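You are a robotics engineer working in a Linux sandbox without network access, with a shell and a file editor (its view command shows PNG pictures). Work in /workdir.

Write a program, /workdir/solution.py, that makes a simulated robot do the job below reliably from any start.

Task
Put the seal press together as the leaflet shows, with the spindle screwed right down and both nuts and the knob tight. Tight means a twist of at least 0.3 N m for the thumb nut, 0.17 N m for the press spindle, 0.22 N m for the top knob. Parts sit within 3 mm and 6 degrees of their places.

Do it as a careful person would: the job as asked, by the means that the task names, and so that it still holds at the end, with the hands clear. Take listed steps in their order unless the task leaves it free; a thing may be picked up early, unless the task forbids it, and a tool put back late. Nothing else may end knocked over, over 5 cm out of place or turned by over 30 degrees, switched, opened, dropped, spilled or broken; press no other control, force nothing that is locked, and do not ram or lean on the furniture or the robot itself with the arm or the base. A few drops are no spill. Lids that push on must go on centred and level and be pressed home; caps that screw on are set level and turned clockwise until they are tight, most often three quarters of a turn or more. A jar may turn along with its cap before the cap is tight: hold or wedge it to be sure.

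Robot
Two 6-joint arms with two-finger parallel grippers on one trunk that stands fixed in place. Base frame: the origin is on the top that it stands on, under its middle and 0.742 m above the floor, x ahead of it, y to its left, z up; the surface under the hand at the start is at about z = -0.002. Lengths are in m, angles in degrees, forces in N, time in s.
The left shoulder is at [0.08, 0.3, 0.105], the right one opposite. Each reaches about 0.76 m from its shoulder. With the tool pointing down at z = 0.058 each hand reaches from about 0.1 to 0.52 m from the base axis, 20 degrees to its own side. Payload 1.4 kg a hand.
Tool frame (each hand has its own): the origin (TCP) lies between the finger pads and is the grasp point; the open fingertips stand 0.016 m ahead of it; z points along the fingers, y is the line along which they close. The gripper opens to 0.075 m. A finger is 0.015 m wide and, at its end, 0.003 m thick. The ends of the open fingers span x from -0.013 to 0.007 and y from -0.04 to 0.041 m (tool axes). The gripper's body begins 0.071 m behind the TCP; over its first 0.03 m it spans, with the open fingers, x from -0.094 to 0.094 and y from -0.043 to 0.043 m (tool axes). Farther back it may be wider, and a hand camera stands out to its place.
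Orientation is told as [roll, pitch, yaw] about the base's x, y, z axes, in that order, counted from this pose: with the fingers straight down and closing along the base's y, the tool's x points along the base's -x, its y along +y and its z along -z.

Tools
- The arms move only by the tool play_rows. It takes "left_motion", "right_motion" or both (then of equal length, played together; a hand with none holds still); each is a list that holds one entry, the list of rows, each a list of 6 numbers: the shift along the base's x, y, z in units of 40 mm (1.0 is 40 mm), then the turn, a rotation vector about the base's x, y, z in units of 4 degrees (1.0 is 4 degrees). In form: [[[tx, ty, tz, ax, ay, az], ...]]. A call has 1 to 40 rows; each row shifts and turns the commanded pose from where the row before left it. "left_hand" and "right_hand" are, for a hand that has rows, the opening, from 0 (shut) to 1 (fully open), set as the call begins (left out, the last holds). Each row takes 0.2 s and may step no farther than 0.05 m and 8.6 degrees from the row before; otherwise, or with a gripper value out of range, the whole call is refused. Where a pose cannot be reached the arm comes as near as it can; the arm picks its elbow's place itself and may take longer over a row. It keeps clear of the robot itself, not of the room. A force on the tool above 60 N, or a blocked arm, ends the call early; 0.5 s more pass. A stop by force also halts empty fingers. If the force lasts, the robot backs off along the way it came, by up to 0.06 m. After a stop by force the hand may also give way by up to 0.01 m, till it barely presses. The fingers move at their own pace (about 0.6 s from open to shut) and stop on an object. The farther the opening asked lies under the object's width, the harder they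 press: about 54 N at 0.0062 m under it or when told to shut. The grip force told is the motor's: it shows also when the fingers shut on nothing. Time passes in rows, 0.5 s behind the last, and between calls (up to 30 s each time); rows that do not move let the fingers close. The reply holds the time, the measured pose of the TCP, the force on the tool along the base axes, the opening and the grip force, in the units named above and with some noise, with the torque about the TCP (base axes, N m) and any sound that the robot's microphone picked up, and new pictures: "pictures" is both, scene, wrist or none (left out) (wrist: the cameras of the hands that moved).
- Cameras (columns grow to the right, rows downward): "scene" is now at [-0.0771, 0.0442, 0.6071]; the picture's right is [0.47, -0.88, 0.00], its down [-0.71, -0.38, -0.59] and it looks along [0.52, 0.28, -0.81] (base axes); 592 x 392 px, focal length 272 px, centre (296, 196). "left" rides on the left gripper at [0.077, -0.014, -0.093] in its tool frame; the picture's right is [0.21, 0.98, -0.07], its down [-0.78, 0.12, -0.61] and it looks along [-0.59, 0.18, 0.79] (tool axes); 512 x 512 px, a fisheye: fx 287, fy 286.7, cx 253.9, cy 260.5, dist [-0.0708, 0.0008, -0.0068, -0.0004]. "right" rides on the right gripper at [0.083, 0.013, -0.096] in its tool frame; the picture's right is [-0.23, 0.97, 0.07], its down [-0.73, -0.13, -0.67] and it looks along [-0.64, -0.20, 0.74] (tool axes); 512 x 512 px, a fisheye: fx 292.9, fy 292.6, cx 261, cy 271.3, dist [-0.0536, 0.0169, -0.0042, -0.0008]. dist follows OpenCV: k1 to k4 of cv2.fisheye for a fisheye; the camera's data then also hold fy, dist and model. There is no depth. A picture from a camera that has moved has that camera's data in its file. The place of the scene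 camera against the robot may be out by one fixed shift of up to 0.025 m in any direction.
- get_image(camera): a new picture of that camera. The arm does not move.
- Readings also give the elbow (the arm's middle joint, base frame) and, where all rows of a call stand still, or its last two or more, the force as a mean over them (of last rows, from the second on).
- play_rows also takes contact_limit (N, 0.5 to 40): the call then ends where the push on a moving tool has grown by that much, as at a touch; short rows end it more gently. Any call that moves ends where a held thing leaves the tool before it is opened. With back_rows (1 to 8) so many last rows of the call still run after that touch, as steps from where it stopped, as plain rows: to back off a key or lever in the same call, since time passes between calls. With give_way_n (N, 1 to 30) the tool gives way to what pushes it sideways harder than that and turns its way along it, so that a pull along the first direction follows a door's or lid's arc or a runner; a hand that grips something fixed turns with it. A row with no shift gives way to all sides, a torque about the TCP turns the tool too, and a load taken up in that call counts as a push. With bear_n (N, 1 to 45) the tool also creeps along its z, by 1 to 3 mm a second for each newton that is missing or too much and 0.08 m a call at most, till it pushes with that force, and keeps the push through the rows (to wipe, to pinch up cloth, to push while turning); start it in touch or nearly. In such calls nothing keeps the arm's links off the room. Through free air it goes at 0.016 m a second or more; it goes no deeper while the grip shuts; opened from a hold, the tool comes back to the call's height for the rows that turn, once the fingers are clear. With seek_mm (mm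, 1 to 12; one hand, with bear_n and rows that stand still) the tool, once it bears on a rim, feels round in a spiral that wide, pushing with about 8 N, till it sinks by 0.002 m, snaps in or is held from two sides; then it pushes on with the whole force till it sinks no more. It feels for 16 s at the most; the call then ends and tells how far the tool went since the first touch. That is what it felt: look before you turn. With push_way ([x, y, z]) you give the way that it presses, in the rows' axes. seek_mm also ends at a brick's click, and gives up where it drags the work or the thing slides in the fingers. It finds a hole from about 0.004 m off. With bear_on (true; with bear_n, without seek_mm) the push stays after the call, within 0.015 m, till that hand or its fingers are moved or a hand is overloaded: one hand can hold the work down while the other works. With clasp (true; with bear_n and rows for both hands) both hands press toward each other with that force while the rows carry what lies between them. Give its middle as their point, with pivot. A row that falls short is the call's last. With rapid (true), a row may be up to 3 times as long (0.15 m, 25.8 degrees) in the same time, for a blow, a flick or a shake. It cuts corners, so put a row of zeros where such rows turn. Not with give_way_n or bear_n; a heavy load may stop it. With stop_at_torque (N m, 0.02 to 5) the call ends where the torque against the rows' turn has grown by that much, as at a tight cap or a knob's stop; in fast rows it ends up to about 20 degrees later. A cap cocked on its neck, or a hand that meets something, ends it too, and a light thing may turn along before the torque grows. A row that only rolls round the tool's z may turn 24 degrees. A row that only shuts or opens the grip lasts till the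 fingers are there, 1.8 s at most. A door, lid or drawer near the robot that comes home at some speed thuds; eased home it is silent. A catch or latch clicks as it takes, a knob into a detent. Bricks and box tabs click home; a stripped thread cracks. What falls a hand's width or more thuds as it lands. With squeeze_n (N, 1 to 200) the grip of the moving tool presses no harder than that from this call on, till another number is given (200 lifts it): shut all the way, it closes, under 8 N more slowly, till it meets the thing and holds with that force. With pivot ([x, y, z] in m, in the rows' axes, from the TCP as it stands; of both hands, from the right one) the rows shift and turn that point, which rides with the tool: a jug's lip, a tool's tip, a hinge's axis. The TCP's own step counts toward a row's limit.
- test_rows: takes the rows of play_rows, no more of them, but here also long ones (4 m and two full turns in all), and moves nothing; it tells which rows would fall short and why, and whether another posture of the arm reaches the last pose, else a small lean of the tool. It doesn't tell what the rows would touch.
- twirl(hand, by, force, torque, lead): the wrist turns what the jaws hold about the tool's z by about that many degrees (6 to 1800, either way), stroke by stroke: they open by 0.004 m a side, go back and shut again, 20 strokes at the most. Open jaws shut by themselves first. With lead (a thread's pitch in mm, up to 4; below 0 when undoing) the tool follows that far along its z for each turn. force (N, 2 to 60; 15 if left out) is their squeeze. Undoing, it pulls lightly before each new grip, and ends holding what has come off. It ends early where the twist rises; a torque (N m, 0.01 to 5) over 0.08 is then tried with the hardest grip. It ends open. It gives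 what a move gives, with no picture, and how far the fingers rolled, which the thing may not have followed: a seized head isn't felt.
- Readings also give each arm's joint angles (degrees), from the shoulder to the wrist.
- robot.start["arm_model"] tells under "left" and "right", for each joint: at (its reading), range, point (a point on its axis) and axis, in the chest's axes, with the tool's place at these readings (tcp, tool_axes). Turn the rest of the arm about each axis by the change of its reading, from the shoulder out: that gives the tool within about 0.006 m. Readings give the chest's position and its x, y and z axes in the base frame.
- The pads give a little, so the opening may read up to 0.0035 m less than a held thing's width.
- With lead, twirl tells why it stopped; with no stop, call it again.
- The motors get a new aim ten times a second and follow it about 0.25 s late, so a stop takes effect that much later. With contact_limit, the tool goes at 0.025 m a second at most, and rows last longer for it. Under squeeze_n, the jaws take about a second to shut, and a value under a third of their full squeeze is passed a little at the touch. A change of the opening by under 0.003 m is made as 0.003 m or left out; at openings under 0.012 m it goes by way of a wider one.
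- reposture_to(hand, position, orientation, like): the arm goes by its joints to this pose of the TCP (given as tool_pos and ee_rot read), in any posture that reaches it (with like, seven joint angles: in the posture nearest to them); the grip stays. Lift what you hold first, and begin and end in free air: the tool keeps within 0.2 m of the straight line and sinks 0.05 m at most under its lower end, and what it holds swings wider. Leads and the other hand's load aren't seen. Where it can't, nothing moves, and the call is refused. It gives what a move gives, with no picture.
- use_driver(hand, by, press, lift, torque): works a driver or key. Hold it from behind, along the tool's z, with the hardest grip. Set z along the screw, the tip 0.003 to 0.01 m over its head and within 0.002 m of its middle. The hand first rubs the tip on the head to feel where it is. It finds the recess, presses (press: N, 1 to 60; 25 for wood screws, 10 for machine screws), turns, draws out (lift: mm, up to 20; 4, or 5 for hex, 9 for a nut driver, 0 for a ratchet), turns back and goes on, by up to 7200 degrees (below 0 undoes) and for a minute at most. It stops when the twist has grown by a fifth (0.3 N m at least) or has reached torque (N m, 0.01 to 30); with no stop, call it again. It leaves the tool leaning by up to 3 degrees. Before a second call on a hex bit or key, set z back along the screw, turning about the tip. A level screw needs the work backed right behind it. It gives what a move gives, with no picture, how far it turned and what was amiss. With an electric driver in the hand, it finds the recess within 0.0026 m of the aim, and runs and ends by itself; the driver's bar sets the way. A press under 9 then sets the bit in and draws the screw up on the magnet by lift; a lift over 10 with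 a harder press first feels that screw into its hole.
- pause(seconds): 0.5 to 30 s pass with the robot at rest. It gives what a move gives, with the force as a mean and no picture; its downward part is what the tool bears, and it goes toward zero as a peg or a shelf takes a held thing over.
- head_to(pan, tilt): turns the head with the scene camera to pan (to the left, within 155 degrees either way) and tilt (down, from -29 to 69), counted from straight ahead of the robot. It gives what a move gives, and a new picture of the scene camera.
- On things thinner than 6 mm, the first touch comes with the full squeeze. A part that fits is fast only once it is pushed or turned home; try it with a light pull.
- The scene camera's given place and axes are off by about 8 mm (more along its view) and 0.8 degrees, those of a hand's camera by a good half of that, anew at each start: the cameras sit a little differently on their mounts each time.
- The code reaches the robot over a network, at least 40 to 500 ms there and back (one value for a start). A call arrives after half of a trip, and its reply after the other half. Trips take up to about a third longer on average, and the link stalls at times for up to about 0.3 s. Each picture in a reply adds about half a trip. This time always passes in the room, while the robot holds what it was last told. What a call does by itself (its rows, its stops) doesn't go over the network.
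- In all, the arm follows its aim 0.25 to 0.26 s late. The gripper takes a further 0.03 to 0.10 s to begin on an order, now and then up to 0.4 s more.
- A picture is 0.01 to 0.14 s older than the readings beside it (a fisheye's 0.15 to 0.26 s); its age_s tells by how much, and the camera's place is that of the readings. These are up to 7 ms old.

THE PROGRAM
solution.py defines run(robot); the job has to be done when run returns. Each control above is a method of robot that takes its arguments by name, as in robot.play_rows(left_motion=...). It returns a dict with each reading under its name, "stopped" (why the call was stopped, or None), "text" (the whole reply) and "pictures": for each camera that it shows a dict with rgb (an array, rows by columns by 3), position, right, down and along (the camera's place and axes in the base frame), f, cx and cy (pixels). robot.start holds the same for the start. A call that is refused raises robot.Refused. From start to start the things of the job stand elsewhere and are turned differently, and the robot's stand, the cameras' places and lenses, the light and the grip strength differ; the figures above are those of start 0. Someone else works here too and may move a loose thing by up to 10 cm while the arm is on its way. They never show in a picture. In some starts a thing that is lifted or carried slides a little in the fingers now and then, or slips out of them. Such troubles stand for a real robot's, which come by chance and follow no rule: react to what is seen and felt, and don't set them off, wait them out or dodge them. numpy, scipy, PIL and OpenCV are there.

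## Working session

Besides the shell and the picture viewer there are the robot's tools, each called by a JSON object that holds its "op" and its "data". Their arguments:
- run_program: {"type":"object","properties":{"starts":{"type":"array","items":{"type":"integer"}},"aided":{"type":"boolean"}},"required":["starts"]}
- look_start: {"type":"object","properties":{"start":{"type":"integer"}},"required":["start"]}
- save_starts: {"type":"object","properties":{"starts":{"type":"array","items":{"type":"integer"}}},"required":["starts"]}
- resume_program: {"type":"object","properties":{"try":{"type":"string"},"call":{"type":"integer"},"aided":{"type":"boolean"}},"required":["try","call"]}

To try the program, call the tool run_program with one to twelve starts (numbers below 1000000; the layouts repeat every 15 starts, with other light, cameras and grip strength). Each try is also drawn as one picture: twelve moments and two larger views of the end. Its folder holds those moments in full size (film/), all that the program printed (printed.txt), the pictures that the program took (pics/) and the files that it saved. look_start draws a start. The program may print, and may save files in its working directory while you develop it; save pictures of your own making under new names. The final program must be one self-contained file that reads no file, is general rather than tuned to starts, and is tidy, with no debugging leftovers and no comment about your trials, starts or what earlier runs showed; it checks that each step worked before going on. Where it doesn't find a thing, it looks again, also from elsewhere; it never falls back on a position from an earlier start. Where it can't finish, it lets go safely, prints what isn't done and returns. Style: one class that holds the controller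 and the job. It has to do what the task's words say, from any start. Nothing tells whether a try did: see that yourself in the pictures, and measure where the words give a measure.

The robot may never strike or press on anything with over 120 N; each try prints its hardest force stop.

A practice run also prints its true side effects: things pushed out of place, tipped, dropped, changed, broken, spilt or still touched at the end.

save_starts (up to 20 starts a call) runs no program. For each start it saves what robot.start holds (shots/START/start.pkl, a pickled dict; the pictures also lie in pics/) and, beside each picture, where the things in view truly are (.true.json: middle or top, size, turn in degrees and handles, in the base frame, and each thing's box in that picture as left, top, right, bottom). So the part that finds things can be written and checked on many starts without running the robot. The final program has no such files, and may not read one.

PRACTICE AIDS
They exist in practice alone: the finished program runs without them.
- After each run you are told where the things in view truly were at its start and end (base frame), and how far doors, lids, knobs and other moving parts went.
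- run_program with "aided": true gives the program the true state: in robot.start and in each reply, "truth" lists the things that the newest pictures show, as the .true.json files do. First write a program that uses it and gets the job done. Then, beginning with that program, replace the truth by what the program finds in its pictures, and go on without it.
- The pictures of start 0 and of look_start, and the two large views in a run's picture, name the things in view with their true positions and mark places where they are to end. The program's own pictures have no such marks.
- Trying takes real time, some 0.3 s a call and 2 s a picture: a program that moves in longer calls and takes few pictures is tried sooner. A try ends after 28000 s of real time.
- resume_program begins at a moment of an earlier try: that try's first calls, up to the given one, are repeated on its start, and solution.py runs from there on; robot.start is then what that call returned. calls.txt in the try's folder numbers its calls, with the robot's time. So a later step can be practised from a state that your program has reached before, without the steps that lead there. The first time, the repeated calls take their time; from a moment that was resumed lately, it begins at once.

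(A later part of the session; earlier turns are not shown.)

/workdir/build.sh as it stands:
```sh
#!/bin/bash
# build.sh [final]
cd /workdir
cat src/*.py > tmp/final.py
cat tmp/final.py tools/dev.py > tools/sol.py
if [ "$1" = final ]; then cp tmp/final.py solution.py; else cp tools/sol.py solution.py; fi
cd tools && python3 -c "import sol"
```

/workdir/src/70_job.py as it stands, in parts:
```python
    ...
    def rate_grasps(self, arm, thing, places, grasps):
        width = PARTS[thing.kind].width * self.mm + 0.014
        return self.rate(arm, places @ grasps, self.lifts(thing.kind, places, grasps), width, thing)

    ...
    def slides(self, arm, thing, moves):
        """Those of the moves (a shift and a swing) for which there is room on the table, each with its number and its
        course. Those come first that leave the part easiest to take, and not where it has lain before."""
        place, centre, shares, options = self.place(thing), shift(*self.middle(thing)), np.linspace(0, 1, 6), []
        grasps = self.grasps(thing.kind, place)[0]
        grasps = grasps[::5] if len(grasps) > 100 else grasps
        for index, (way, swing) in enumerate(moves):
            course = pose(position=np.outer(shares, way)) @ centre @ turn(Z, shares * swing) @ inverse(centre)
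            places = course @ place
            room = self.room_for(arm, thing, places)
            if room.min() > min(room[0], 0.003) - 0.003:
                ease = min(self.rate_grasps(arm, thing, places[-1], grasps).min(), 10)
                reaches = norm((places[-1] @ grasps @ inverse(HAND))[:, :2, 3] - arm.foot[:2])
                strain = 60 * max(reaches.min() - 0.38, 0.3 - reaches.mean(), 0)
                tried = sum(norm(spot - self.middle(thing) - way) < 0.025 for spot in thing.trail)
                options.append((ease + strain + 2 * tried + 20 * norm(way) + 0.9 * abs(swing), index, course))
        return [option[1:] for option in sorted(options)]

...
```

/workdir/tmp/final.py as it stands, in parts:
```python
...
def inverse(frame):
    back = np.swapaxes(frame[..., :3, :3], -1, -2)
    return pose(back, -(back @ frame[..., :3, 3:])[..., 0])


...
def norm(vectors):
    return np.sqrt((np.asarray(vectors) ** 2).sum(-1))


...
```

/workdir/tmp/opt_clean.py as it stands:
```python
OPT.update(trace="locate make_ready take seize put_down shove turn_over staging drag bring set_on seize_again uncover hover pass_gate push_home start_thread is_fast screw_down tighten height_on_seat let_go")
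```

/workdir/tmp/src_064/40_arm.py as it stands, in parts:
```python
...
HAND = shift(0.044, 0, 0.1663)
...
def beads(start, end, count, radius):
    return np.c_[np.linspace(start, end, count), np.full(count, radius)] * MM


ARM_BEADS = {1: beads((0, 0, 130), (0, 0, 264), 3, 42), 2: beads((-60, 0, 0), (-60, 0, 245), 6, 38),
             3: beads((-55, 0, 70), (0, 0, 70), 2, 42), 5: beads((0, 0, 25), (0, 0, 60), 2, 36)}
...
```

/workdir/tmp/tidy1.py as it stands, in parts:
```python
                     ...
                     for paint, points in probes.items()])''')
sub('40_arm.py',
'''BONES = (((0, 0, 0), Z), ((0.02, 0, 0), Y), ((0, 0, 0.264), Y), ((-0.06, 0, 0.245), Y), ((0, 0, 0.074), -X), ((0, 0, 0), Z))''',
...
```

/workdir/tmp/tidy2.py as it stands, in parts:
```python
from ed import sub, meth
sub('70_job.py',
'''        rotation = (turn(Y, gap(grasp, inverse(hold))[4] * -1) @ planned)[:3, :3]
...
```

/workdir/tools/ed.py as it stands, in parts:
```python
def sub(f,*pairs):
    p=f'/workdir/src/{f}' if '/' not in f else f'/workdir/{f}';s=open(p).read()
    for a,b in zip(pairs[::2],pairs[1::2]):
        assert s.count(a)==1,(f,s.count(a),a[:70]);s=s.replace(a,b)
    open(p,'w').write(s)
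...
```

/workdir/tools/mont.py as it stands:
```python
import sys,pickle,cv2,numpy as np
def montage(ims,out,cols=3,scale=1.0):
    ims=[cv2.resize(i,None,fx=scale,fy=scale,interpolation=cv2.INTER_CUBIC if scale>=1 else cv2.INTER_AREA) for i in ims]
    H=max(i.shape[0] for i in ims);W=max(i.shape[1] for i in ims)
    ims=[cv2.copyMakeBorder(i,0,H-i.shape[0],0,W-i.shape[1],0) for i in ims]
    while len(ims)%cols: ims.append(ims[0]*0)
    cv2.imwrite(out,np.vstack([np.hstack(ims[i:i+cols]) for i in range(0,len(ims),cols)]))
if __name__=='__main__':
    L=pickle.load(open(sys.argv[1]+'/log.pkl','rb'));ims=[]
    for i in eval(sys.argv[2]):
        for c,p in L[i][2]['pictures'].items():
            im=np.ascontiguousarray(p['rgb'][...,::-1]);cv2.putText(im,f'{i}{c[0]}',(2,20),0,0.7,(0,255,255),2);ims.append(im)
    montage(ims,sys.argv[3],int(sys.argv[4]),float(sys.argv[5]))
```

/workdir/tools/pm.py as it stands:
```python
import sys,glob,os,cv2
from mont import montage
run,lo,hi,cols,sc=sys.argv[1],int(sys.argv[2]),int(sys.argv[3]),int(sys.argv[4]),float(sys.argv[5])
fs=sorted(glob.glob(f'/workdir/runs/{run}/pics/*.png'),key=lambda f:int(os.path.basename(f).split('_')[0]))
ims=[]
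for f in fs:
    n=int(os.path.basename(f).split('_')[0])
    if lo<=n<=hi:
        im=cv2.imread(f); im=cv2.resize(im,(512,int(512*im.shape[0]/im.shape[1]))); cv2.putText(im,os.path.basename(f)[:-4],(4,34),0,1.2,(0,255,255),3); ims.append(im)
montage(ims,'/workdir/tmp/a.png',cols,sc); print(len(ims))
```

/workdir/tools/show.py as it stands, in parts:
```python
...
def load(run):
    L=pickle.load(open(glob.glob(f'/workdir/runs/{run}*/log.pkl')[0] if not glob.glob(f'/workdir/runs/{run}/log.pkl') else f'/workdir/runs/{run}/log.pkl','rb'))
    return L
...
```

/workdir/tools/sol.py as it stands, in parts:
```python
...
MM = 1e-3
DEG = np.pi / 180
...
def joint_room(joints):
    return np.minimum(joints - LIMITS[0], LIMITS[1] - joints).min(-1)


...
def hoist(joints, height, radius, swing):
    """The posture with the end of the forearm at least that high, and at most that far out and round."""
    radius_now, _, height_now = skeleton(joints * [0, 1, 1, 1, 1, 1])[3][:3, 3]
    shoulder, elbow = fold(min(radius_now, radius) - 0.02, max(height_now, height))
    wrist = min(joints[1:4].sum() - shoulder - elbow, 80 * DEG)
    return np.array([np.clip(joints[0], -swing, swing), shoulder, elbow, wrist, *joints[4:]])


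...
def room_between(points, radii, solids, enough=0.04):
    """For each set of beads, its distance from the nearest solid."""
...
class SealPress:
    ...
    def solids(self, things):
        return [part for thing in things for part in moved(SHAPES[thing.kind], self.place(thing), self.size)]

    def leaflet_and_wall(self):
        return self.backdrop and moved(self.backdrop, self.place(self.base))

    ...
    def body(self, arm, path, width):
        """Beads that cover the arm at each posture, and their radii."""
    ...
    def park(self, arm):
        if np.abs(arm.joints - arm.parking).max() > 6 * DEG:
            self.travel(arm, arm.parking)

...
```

{"op": "run_program", "data": {"starts": [204,207,202,211,206,209], "aided": true}}

```text
start 204: the program ran to its end; ended at 338 s after 216 calls; force stops 0; side effects: sp bridge is still touched; picture: runs/066_start204/film.png
truly, at the start (base frame, m): counter die middle [0.137, 0.217, 0.001], turned -115.0 degrees; spring sleeve middle [0.322, 0.116, 0.009], turned -2.0 degrees; spring sleeve middle [0.178, -0.019, 0.009], turned 123.0 degrees; die plate middle [0.363, 0.521, 0.009], turned -5.0 degrees; press bridge middle [0.672, 0.302, 0.003], turned 101.0 degrees; fly arm middle [0.181, 0.356, 0.006], turned -49.0 degrees; thumb nut middle [0.297, 0.418, 0.0], turned 141.0 degrees; thumb nut middle [0.128, 0.07, 0.0], turned -145.0 degrees; press spindle middle [0.395, 0.113, 0.008], turned 157.0 degrees; top knob middle [0.439, 0.325, 0.006], turned 68.0 degrees; leaflet middle [0.537, 0.022, 0.115], turned -137.0 degrees; spindle block middle [0.209, 0.074, 0.01], turned -145.0 degrees
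truly, at the end (base frame, m): counter die middle [0.137, 0.217, 0.001], turned -115.0 degrees; spring sleeve middle [0.322, 0.116, 0.009], turned -2.0 degrees; spring sleeve middle [0.178, -0.019, 0.009], turned 123.0 degrees; die plate middle [0.363, 0.521, 0.009], turned -5.0 degrees; press bridge middle [0.654, 0.279, 0.025], turned 159.0 degrees; fly arm middle [0.181, 0.356, 0.006], turned -49.0 degrees; thumb nut middle [0.128, 0.07, 0.0], turned -145.0 degrees; press spindle middle [0.395, 0.113, 0.008], turned 157.0 degrees; top knob middle [0.439, 0.325, 0.006], turned 68.0 degrees; leaflet middle [0.537, 0.022, 0.115], turned -137.0 degrees

start 207: the program ran to its end; ended at 385 s after 260 calls; force stops 0; side effects: sp arm is still touched; picture: runs/066_start207/film.png
truly, at the start (base frame, m): counter die middle [0.521, -0.504, 0.005], turned 30.0 degrees; spring sleeve middle [0.174, 0.084, 0.013], turned -28.0 degrees; die plate middle [0.448, -0.115, 0.013], turned -54.0 degrees; press bridge middle [0.165, -0.096, 0.007], turned -152.0 degrees; fly arm middle [0.738, -0.32, 0.01], turned -104.0 degrees; thumb nut middle [0.258, -0.364, 0.004], turned 70.0 degrees; thumb nut middle [0.07, 0.048, 0.004], turned -2.0 degrees; press spindle middle [0.508, -0.401, 0.011], turned -83.0 degrees; top knob middle [0.256, 0.004, 0.01], turned 149.0 degrees; spindle block middle [0.533, -0.35, 0.014], turned -73.0 degrees; leaflet middle [0.587, -0.007, 0.133], turned -54.0 degrees
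truly, at the end (base frame, m): counter die middle [0.521, -0.504, 0.005], turned 30.0 degrees; spring sleeve middle [0.636, -0.493, 0.013], turned 137.0 degrees; spring sleeve middle [0.174, 0.084, 0.013], turned -28.0 degrees; die plate middle [0.448, -0.115, 0.013], turned -54.0 degrees; press bridge middle [0.165, -0.096, 0.007], turned -152.0 degrees; fly arm middle [0.614, -0.275, 0.03], turned 174.0 degrees; thumb nut middle [0.258, -0.364, 0.004], turned 70.0 degrees; thumb nut middle [0.07, 0.048, 0.004], turned -2.0 degrees; press spindle middle [0.508, -0.401, 0.011], turned -83.0 degrees; top knob middle [0.256, 0.004, 0.01], turned 149.0 degrees; spindle block middle [0.533, -0.35, 0.014], turned -73.0 degrees; leaflet middle [0.587, -0.007, 0.133], turned -54.0 degrees

start 202: the program ran to its end; ended at 150 s after 117 calls; force stops 0; side effects: none; picture: runs/066_start202/film.png
truly, at the start (base frame, m): counter die middle [0.469, -0.339, 0.007], turned -168.0 degrees; spring sleeve middle [0.114, -0.125, 0.015], turned 160.0 degrees; spring sleeve middle [0.714, -0.287, 0.015], turned -159.0 degrees; die plate middle [0.148, 0.004, 0.015], turned -56.0 degrees; press bridge middle [0.224, 0.128, 0.009], turned -61.0 degrees; fly arm middle [0.27, -0.292, 0.011], turned -52.0 degrees; thumb nut middle [0.295, -0.194, 0.006], turned -138.0 degrees; thumb nut middle [0.449, -0.117, 0.006], turned 138.0 degrees; press spindle middle [0.536, -0.175, 0.014], turned -16.0 degrees; top knob middle [0.324, -0.031, 0.012], turned 123.0 degrees; spindle block middle [0.505, -0.255, 0.016], turned -47.0 degrees; leaflet middle [0.62, 0.058, 0.126], turned -46.0 degrees
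truly, at the end (base frame, m): counter die middle [0.469, -0.339, 0.007], turned -168.0 degrees; spring sleeve middle [0.114, -0.125, 0.015], turned 160.0 degrees; spring sleeve middle [0.798, -0.349, 0.015], turned -159.0 degrees; die plate middle [0.148, 0.004, 0.015], turned -56.0 degrees; press bridge middle [0.224, 0.128, 0.009], turned -61.0 degrees; fly arm middle [0.27, -0.292, 0.011], turned -52.0 degrees; thumb nut middle [0.295, -0.194, 0.006], turned -138.0 degrees; thumb nut middle [0.449, -0.117, 0.006], turned 138.0 degrees; press spindle middle [0.536, -0.175, 0.014], turned -16.0 degrees; top knob middle [0.324, -0.031, 0.012], turned 123.0 degrees; spindle block middle [0.505, -0.255, 0.016], turned -47.0 degrees; leaflet middle [0.62, 0.058, 0.126], turned -46.0 degrees

start 211: the program ran to its end; ended at 118 s after 71 calls; force stops 0; side effects: sp ram is still touched; picture: runs/066_start211/film.png
truly, at the start (base frame, m): counter die middle [0.079, 0.157, 0.009], turned 40.0 degrees; spring sleeve middle [0.565, -0.179, 0.017], turned 21.0 degrees; spring sleeve middle [0.189, -0.006, 0.017], turned 43.0 degrees; die plate middle [0.686, -0.294, 0.017], turned 41.0 degrees; press bridge middle [0.246, 0.065, 0.011], turned -41.0 degrees; fly arm middle [0.318, -0.29, 0.013], turned -78.0 degrees; thumb nut middle [0.469, -0.275, 0.008], turned -36.0 degrees; thumb nut middle [0.516, -0.345, 0.008], turned -39.0 degrees; press spindle middle [0.518, -0.103, 0.016], turned -153.0 degrees; top knob middle [0.198, -0.162, 0.014], turned -78.0 degrees; spindle block middle [0.556, -0.268, 0.018], turned -26.0 degrees; leaflet middle [0.59, 0.079, 0.141], turned -45.0 degrees
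truly, at the end (base frame, m): counter die middle [0.079, 0.157, 0.009], turned 40.0 degrees; spring sleeve middle [0.565, -0.179, 0.017], turned 21.0 degrees; spring sleeve middle [0.189, -0.006, 0.017], turned 43.0 degrees; die plate middle [0.667, -0.304, 0.037], turned 40.0 degrees; press bridge middle [0.246, 0.065, 0.011], turned -41.0 degrees; fly arm middle [0.318, -0.29, 0.013], turned -78.0 degrees; thumb nut middle [0.469, -0.275, 0.008], turned -36.0 degrees; thumb nut middle [0.516, -0.345, 0.008], turned -39.0 degrees; press spindle middle [0.518, -0.103, 0.016], turned -153.0 degrees; top knob middle [0.198, -0.162, 0.014], turned -78.0 degrees; spindle block middle [0.556, -0.268, 0.018], turned -26.0 degrees; leaflet middle [0.59, 0.079, 0.141], turned -45.0 degrees

start 206: the program ran to its end; ended at 286 s after 179 calls; force stops 0; side effects: sp spring1 is still touched; picture: runs/066_start206/film.png
truly, at the start (base frame, m): counter die middle [0.524, -0.326, 0.009], turned 15.0 degrees; spring sleeve middle [0.133, -0.016, 0.017], turned 29.0 degrees; spring sleeve middle [0.669, -0.254, 0.017], turned 30.0 degrees; die plate middle [0.308, 0.097, 0.017], turned 152.0 degrees; press bridge middle [0.115, -0.135, 0.011], turned 148.0 degrees; fly arm middle [0.468, -0.057, 0.014], turned 168.0 degrees; thumb nut middle [0.192, 0.053, 0.008], turned 45.0 degrees; thumb nut middle [0.571, -0.267, 0.008], turned -21.0 degrees; press spindle middle [0.596, -0.141, 0.016], turned 15.0 degrees; top knob middle [0.246, 0.244, 0.014], turned -96.0 degrees; spindle block middle [0.494, -0.224, 0.018], turned -17.0 degrees; leaflet middle [0.553, 0.114, 0.134], turned -42.0 degrees
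truly, at the end (base frame, m): counter die middle [0.524, -0.326, 0.009], turned 15.0 degrees; spring sleeve middle [0.133, -0.016, 0.017], turned 29.0 degrees; spring sleeve middle [0.638, -0.289, 0.044], turned 25.0 degrees; die plate middle [0.308, 0.097, 0.017], turned 152.0 degrees; press bridge middle [0.115, -0.135, 0.011], turned 148.0 degrees; fly arm middle [0.468, -0.057, 0.014], turned 168.0 degrees; thumb nut middle [0.192, 0.053, 0.008], turned 45.0 degrees; thumb nut middle [0.571, -0.267, 0.008], turned -21.0 degrees; press spindle middle [0.596, -0.141, 0.016], turned 15.0 degrees; top knob middle [0.246, 0.244, 0.014], turned -96.0 degrees; spindle block middle [0.494, -0.224, 0.018], turned -17.0 degrees; leaflet middle [0.553, 0.114, 0.134], turned -42.0 degrees

start 209: the program ran to its end; ended at 65 s after 30 calls; force stops 0; side effects: sp bridge is still touched; picture: runs/066_start209/film.png
truly, at the start (base frame, m): counter die middle [0.171, 0.14, 0.003], turned -99.0 degrees; spring sleeve middle [0.386, -0.004, 0.011], turned 90.0 degrees; spring sleeve middle [0.069, -0.088, 0.011], turned -91.0 degrees; die plate middle [0.555, 0.245, 0.011], turned -116.0 degrees; press bridge middle [0.404, 0.475, 0.005], turned 44.0 degrees; fly arm middle [0.221, -0.136, 0.007], turned -145.0 degrees; thumb nut middle [0.475, 0.094, 0.002], turned -92.0 degrees; thumb nut middle [0.07, 0.127, 0.002], turned -120.0 degrees; press spindle middle [0.282, 0.035, 0.01], turned -58.0 degrees; top knob middle [0.412, 0.295, 0.008], turned -52.0 degrees; leaflet middle [0.543, -0.081, 0.134], turned -139.0 degrees; spindle block middle [0.185, 0.001, 0.011], turned -92.0 degrees
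truly, at the end (base frame, m): counter die middle [0.171, 0.14, 0.003], turned -99.0 degrees; spring sleeve middle [0.386, -0.004, 0.011], turned 90.0 degrees; spring sleeve middle [0.069, -0.088, 0.011], turned -91.0 degrees; die plate middle [0.555, 0.245, 0.011], turned -116.0 degrees; press bridge middle [0.405, 0.477, 0.037], turned 44.0 degrees; fly arm middle [0.221, -0.136, 0.007], turned -145.0 degrees; thumb nut middle [0.475, 0.094, 0.002], turned -92.0 degrees; thumb nut middle [0.07, 0.127, 0.002], turned -120.0 degrees; press spindle middle [0.282, 0.035, 0.01], turned -58.0 degrees; top knob middle [0.412, 0.295, 0.008], turned -52.0 degrees; spindle block middle [0.185, 0.001, 0.011], turned -92.0 degrees
```

```bash
cd /workdir && for s in 204 207 202 211 206 209; do echo "== $s"; sed -n '/MARK far/,$p' runs/066_start$s/dev.txt | grep "< shove\|< drag\|< take\|< put_down\|TROUBLE\|TEXT\|STOPPED\|Error\|< locate" | sed 's/ M \[[^]]*\]//; s/part .*yaw \S* \[/[/' | cut -c1-150 | head -24; done
```

```text
== 204
[118 191s]  < locate None w 75.1 F [5.6 1.4 0.4] tcp [696.3 304.5 89.8] [0.748 0.308 0.003] yaw 91.0 tilt 0
[118 191s]  < drag False w 75.1 F [5.6 1.4 0.4] tcp [696.3 304.5 89.8] [0.748 0.308 0.003] yaw 91.0 tilt 0
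[145 231s]  < shove True w 13.2 F [0.5 -0.4 -2.5] tcp [694.3 349.9 60.4] [0.698 0.302 0.003] yaw 123.0 tilt 0
[149 242s]  < locate None w 74.8 F [-5.4 -0.5 -0.9] tcp [596.7 301.9 93.9] [0.698 0.302 0.003] yaw 123.0 tilt 0
[149 242s]  < drag False w 74.8 F [-5.4 -0.5 -0.9] tcp [596.7 301.9 93.9] [0.698 0.302 0.003] yaw 123.0 tilt 0
[186 292s]  < shove True w 13.2 F [0.1 -0.7 -2.8] tcp [632. 320.3 57.8] [0.677 0.272 0.003] yaw 159.0 tilt 0
[188 296s]  < locate None w 74.5 F [3.4 0.9 -1.7] tcp [597.7 300.5 95.] [0.677 0.272 0.003] yaw 159.0 tilt 0
[216 338s] < take None w 36.5 F [11.1 0.4 -2.6] tcp [653. 279.8 36.3] [0.654 0.279 0.025] yaw 159.0 tilt 2
== 207
[78 136s]  < locate None w 75.2 F [-3.8 0.6 0.1] tcp [547.6 -315.7 96.5] [0.754 -0.323 0.01] yaw -99.0 tilt 0
[78 136s]  < drag False w 75.2 F [-3.8 0.6 0.1] tcp [547.6 -315.7 96.5] [0.754 -0.323 0.01] yaw -99.0 tilt 0
[147 225s]  < shove True w 13.6 F [-0.5 0.2 -3.1] tcp [690.7 -358.2 64.2] [0.734 -0.321 0.01] yaw -136.0 tilt 0
[149 230s]  < locate None w 75.2 F [-2.8 1.0 -0.3] tcp [551.6 -316.9 136.1] [0.734 -0.321 0.01] yaw -136.0 tilt 0
[149 230s]  < drag False w 75.2 F [-2.8 1.0 -0.3] tcp [551.6 -316.9 136.1] [0.734 -0.321 0.01] yaw -136.0 tilt 0
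[191 287s]  < shove True w 13.2 F [1.6 -0.6 -2.5] tcp [656.4 -319.1 56.7] [0.728 -0.312 0.01] yaw 173.0 tilt 0
[193 291s]  < locate None w 75.2 F [-5.1 0.2 -0.8] tcp [629.8 -316.9 98.] [0.728 -0.312 0.01] yaw 173.0 tilt 0
[239 354s]  < drag True w 45.6 F [0.7 0.2 -2.7] tcp [552.1 -265.6 60.4] [0.634 -0.277 0.01] yaw 174.0 tilt 0
[241 357s]  < locate None w 74.4 F [0.6 0.2 2.2] tcp [580.9 -280.5 95.1] [0.634 -0.277 0.01] yaw 174.0 tilt 0
[260 385s] < take None w 25.2 F [7.3 -0.4 -5.1] tcp [609.5 -273.7 39.2] [0.614 -0.275 0.03] yaw 174.0 tilt 2
== 202
[77 107s]  < locate None w 75.0 F [5.9 0.7 1.6] tcp [575.1 -296.6 157.] [0.774 -0.295 0.015] yaw -173.0 tilt 0
[77 107s]  < drag False w 75.0 F [5.9 0.7 1.6] tcp [575.1 -296.6 157.] [0.774 -0.295 0.015] yaw -173.0 tilt 0
[117 150s]  < shove True w 13.0 F [-3.4 -0.2 -1.6] tcp [773.5 -326.5 69.4] [0.798 -0.349 0.015] yaw -159.0 tilt 0
[117 150s] !!! TROUBLE no clear way for the arm @ _experiment>make_ready>locate>lookouts>overview>park>travel
[117 150s] !!! TROUBLE no clear way for the arm @ _experiment>make_ready>locate>lookouts>overview>park>travel
== 211
[49 84s]  < locate None w 74.9 F [1.5 -0.1 2.1] tcp [683.3 -296.2 107.9] [0.686 -0.294 0.017] yaw 41.0 tilt 0
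[71 117s] < take None w 44.4 F [-2.9 0.1 -4.4] tcp [659.6 -310.9 46.6] [0.667 -0.304 0.037] yaw 40.0 tilt 2
== 206
[79 138s]  < locate None w 75.1 F [6.0 1.0 0.7] tcp [557.7 -259.7 154.2] [0.76 -0.245 0.017] yaw 28.0 tilt 0
[79 138s]  < drag False w 75.1 F [6.0 1.0 0.7] tcp [557.7 -259.7 154.2] [0.76 -0.245 0.017] yaw 28.0 tilt 0
[130 208s]  < shove True w 12.8 F [-0.3 0.5 -3.5] tcp [668.5 -272.7 83.6] [0.653 -0.282 0.017] yaw 25.0 tilt 0
[134 220s]  < locate None w 74.5 F [-5.5 -0.7 -2.0] tcp [604.6 -280.2 117.7] [0.653 -0.282 0.017] yaw 25.0 tilt 0
[179 285s] < take None w 25.2 F [9.1 -1.2 1.8] tcp [637.1 -289.1 61.4] [0.637 -0.289 0.043] yaw 25.0 tilt 1
== 209
[19 48s]  < locate None w 74.9 F [5.3 3.0 1.1] tcp [401.5 479.5 94.7] [0.404 0.475 0.005] yaw 44.0 tilt 0
[30 65s] < take None w 35.8 F [-0.2 -1.3 -5.6] tcp [403.1 480.7 46.8] [0.405 0.477 0.037] yaw 44.0 tilt 1
```

```bash
cd /workdir/tools && cat > ncw3.py <<'EOF'
import sys
import sol
sys.modules['solution']=sol
from replay import *
run='066_start202'
class J(SealPress):
    def glide(s,arm,path,opening=None,rows=40):
        print('glide',len(path),rows);arm.joints=arm.aim=path[-1]
    def look(s,arm):return None
    def clearance(s,arm,path,obst,width=None):
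        r=super().clearance(arm,path,obst,width)
        if s.trace_:
            i=r.argmin();pts,rad=s.body(arm,[path[i]],arm.width);out=[]
            for name,S in [('leaflet',s.leaflet_and_wall()[:1]),('wall',s.leaflet_and_wall()[1:]),('furn',s.furniture),('things',s.solids(s.things)),('table',obst[-1:])]:
                x=room_between(pts[0][:,None],rad[:,None],S,0.3); out.append((float(round(x.min()/MM)),name,int(x.argmin())))
            s.seen.append((round(r.min()*1000),round(r[0]*1000),int(i),len(r),min(out),(path[i]/DEG).round(),(path[-1]/DEG).round()))
        return r
f=sorted(glob.glob(f'/workdir/runs/{run}/mark_*recovered.pkl'))[0]
j=J.__new__(J); j.__dict__.update(pickle.load(open(f,'rb'))[1]);j.trace_=True;j.seen=[]
a=j.worker;print(a.aim/DEG,joint_room(a.aim)/DEG)
for limits in product((0.24, 0.3), (0.5, 0.36, 0.18), [3]):print(limits,hoist(a.aim,*limits)/DEG)
try:j.park(a)
except RuntimeError as e:print(e)
print(len(j.seen))
for s in sorted(j.seen,key=lambda s:-s[0])[:8]:print(*s)
EOF
OMP_NUM_THREADS=1 python3 ncw3.py
```

```text
[   0.81   70.1    33.88   22.41    1.64 -108.57] 3.8792335304636048
(0.24, 0.5, 3) [   0.81   63.43   13.76   49.19    1.64 -108.57]
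(0.24, 0.36, 3) [   0.81   19.45   86.34   20.6     1.64 -108.57]
(0.24, 0.18, 3) [   0.81  -20.43  125.87   20.95    1.64 -108.57]
(0.3, 0.5, 3) [   0.81   57.99   13.76   54.63    1.64 -108.57]
(0.3, 0.36, 3) [   0.81   20.72   70.89   34.78    1.64 -108.57]
(0.3, 0.18, 3) [   0.81  -19.26  111.41   34.24    1.64 -108.57]
no clear way for the arm
66
5 20 7 85 (5.0, 'furn', 0) [   1.   53.   46.   28.    2. -109.] [-30. -35. 115.  84.   0.   0.]
5 20 7 88 (5.0, 'furn', 0) [   1.   53.   46.   28.    2. -109.] [-30. -35. 115.  84.   0.   0.]
4 20 10 56 (4.0, 'furn', 0) [ -5.  51.  48.  33.   1. -89.] [-30. -35. 115.  84.   0.   0.]
4 20 10 59 (4.0, 'furn', 0) [ -5.  52.  46.  33.   1. -89.] [-30. -35. 115.  84.   0.   0.]
4 20 10 59 (4.0, 'furn', 0) [ -5.  52.  46.  33.   1. -89.] [-30. -35. 115.  84.   0.   0.]
4 20 10 59 (4.0, 'furn', 0) [ -5.  52.  46.  33.   1. -89.] [-30. -35. 115.  84.   0.   0.]
4 20 10 59 (4.0, 'furn', 0) [ -5.  52.  46.  33.   1. -89.] [-30. -35. 115.  84.   0.   0.]
4 20 7 73 (4.0, 'furn', 0) [   1.   52.   47.   27.    2. -109.] [-30. -35. 115.  84.   0.   0.]
```

```bash
cd /workdir/tools && python3 - <<'EOF'
from ed import *
sub('40_arm.py','beads((0, 0, 130), (0, 0, 264), 3, 42)','beads((0, 0, 170), (0, 0, 264), 3, 42)')
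sub('70_job.py','''            if room.min() > min(room[0], 0.003) - 0.003:
                ease = min(self.rate_grasps(arm, thing, places[-1], grasps).min(), 10)
                reaches = norm((places[-1] @ grasps @ inverse(HAND))[:, :2, 3] - arm.foot[:2])
''','''            before, reaches = norm((places[[0, -1], None] @ grasps @ inverse(HAND))[..., :2, 3] - arm.foot[:2])
            if room.min() > min(room[0], 0.003) - 0.003 and reaches.min() < max(before.min() + 0.003, 0.5):
                ease = min(self.rate_grasps(arm, thing, places[-1], grasps).min(), 10)
''')
EOF
cd .. && ./build.sh && cd tools && export OMP_NUM_THREADS=1 OPENBLAS_NUM_THREADS=1; python3 ncw3.py | tail -4; (timeout 560 python3 mcm.py 0 150 "" 0.6 > ../tmp/mc0.txt 2>&1 & timeout 560 python3 mcm.py 1000 150 "" 0.6 > ../tmp/mc1.txt 2>&1; wait); cat ../tmp/mc[01].txt | wc -l; grep -hv "^ok" ../tmp/mc[01].txt | sed 's/the .* can.t be taken//; s/ face [0-9]* at .* r 0/ r 0/' | sort | cut -c1-170; grep -c "h1[3-9] flat\|h2[1-9] flat\|h3. flat" ../tmp/mc[01].txt
```

```text
(0.3, 0.18, 3) [   0.81  -19.26  111.41   34.24    1.64 -108.57]
glide 21 40
1
20 20 0 56 (20.0, 'things', 38) [   1.   70.   34.   22.    2. -109.] [-30. -35. 115.  84.   0.   0.]
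300
FAIL  #0 n5 12 a82 fly arm r 0.72 | shove [ 9. 39.] e0 tilt 55 h9 fork, shove [ 9. 39.] e0 tilt 55 h9 fork 4s
FAIL  #10 n1 14 a80 spindle r 0.74 |  1s
FAIL  #100 n6 7 a0 sleeve r 0.72 |  1s
FAIL  #1029 n9 7 a5 sleeve r 0.72 |  1s
FAIL  #1035 n58 12 a79 fly arm r 0.73 | shove [ 9. 39.] e0 tilt 55 h9 fork 2s
FAIL  #104 n5 14 a88 spindle r 0.73 | shove [-27.  30.] e0 tilt 55 h9 fork, shove [-27.  30.] e0 tilt 55 h9 fork, shove [-27.  30.] e0 tilt 55 h9 fork, shove [-27.  30.] 
FAIL  #1044 n8 7 a1 sleeve r 0.72 |  1s
FAIL  #1069 n5 10 a5 sleeve r 0.68 |  1s
FAIL  #1075 n1 12 a74 fly arm r 0.71 |  1s
FAIL  #1082 n2 7 a4 sleeve r 0.74 |  1s
FAIL  #1096 n3 1 a38 plate r 0.72 | shove [-25.  31.] e-1 tilt 62 h26 flat, shove [-10.  39.] e0 tilt 55 h9 fork, shove [-10.  39.] e0 tilt 55 h9 fork 5s
FAIL  #11 n13 7 a3 sleeve r 0.72 |  1s
FAIL  #1116 n42 12 a73 fly arm r 0.73 |  1s
FAIL  #112 n4 1 a40 plate r 0.71 | shove [-38.  46.] e-1 tilt 55 h26 flat, shove [-1. 40.] e0 tilt 55 h9 fork, shove [  1. -40.] e0 tilt 55 h9 fork, shove [-1. 40.] e0 ti
FAIL  #1125 n3 7 a2 sleeve r 0.73 |  1s
FAIL  #116 n97 7 a6 sleeve r 0.72 |  1s
FAIL  #15 n58 12 a72 fly arm r 0.72 |  1s
FAIL  #48 n29 7 a1 sleeve r 0.72 |  1s
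FAIL  #58 n34 12 a75 fly arm r 0.72 |  1s
FAIL  #7 n41 12 a81 fly arm r 0.72 | shove [ 9. 39.] e0 tilt 55 h9 fork, shove [ 9. 39.] e0 tilt 55 h9 fork 3s
FAIL  #73 n25 12 a74 fly arm r 0.71 |  1s
FAIL  #81 n12 10 a5 sleeve r 0.68 |  1s
FAIL  #87 n13 7 a0 sleeve r 0.74 |  1s
FAIL  #96 n16 7 a1 sleeve r 0.72 |  1s
../tmp/mc0.txt:46
../tmp/mc1.txt:50
```

```bash
cd /workdir && cp tmp/opt_clean.py tools/opt.py && ./build.sh && cd tools && python3 pm.py 064_start209 380 760 10 0.25
```

```text
56
```

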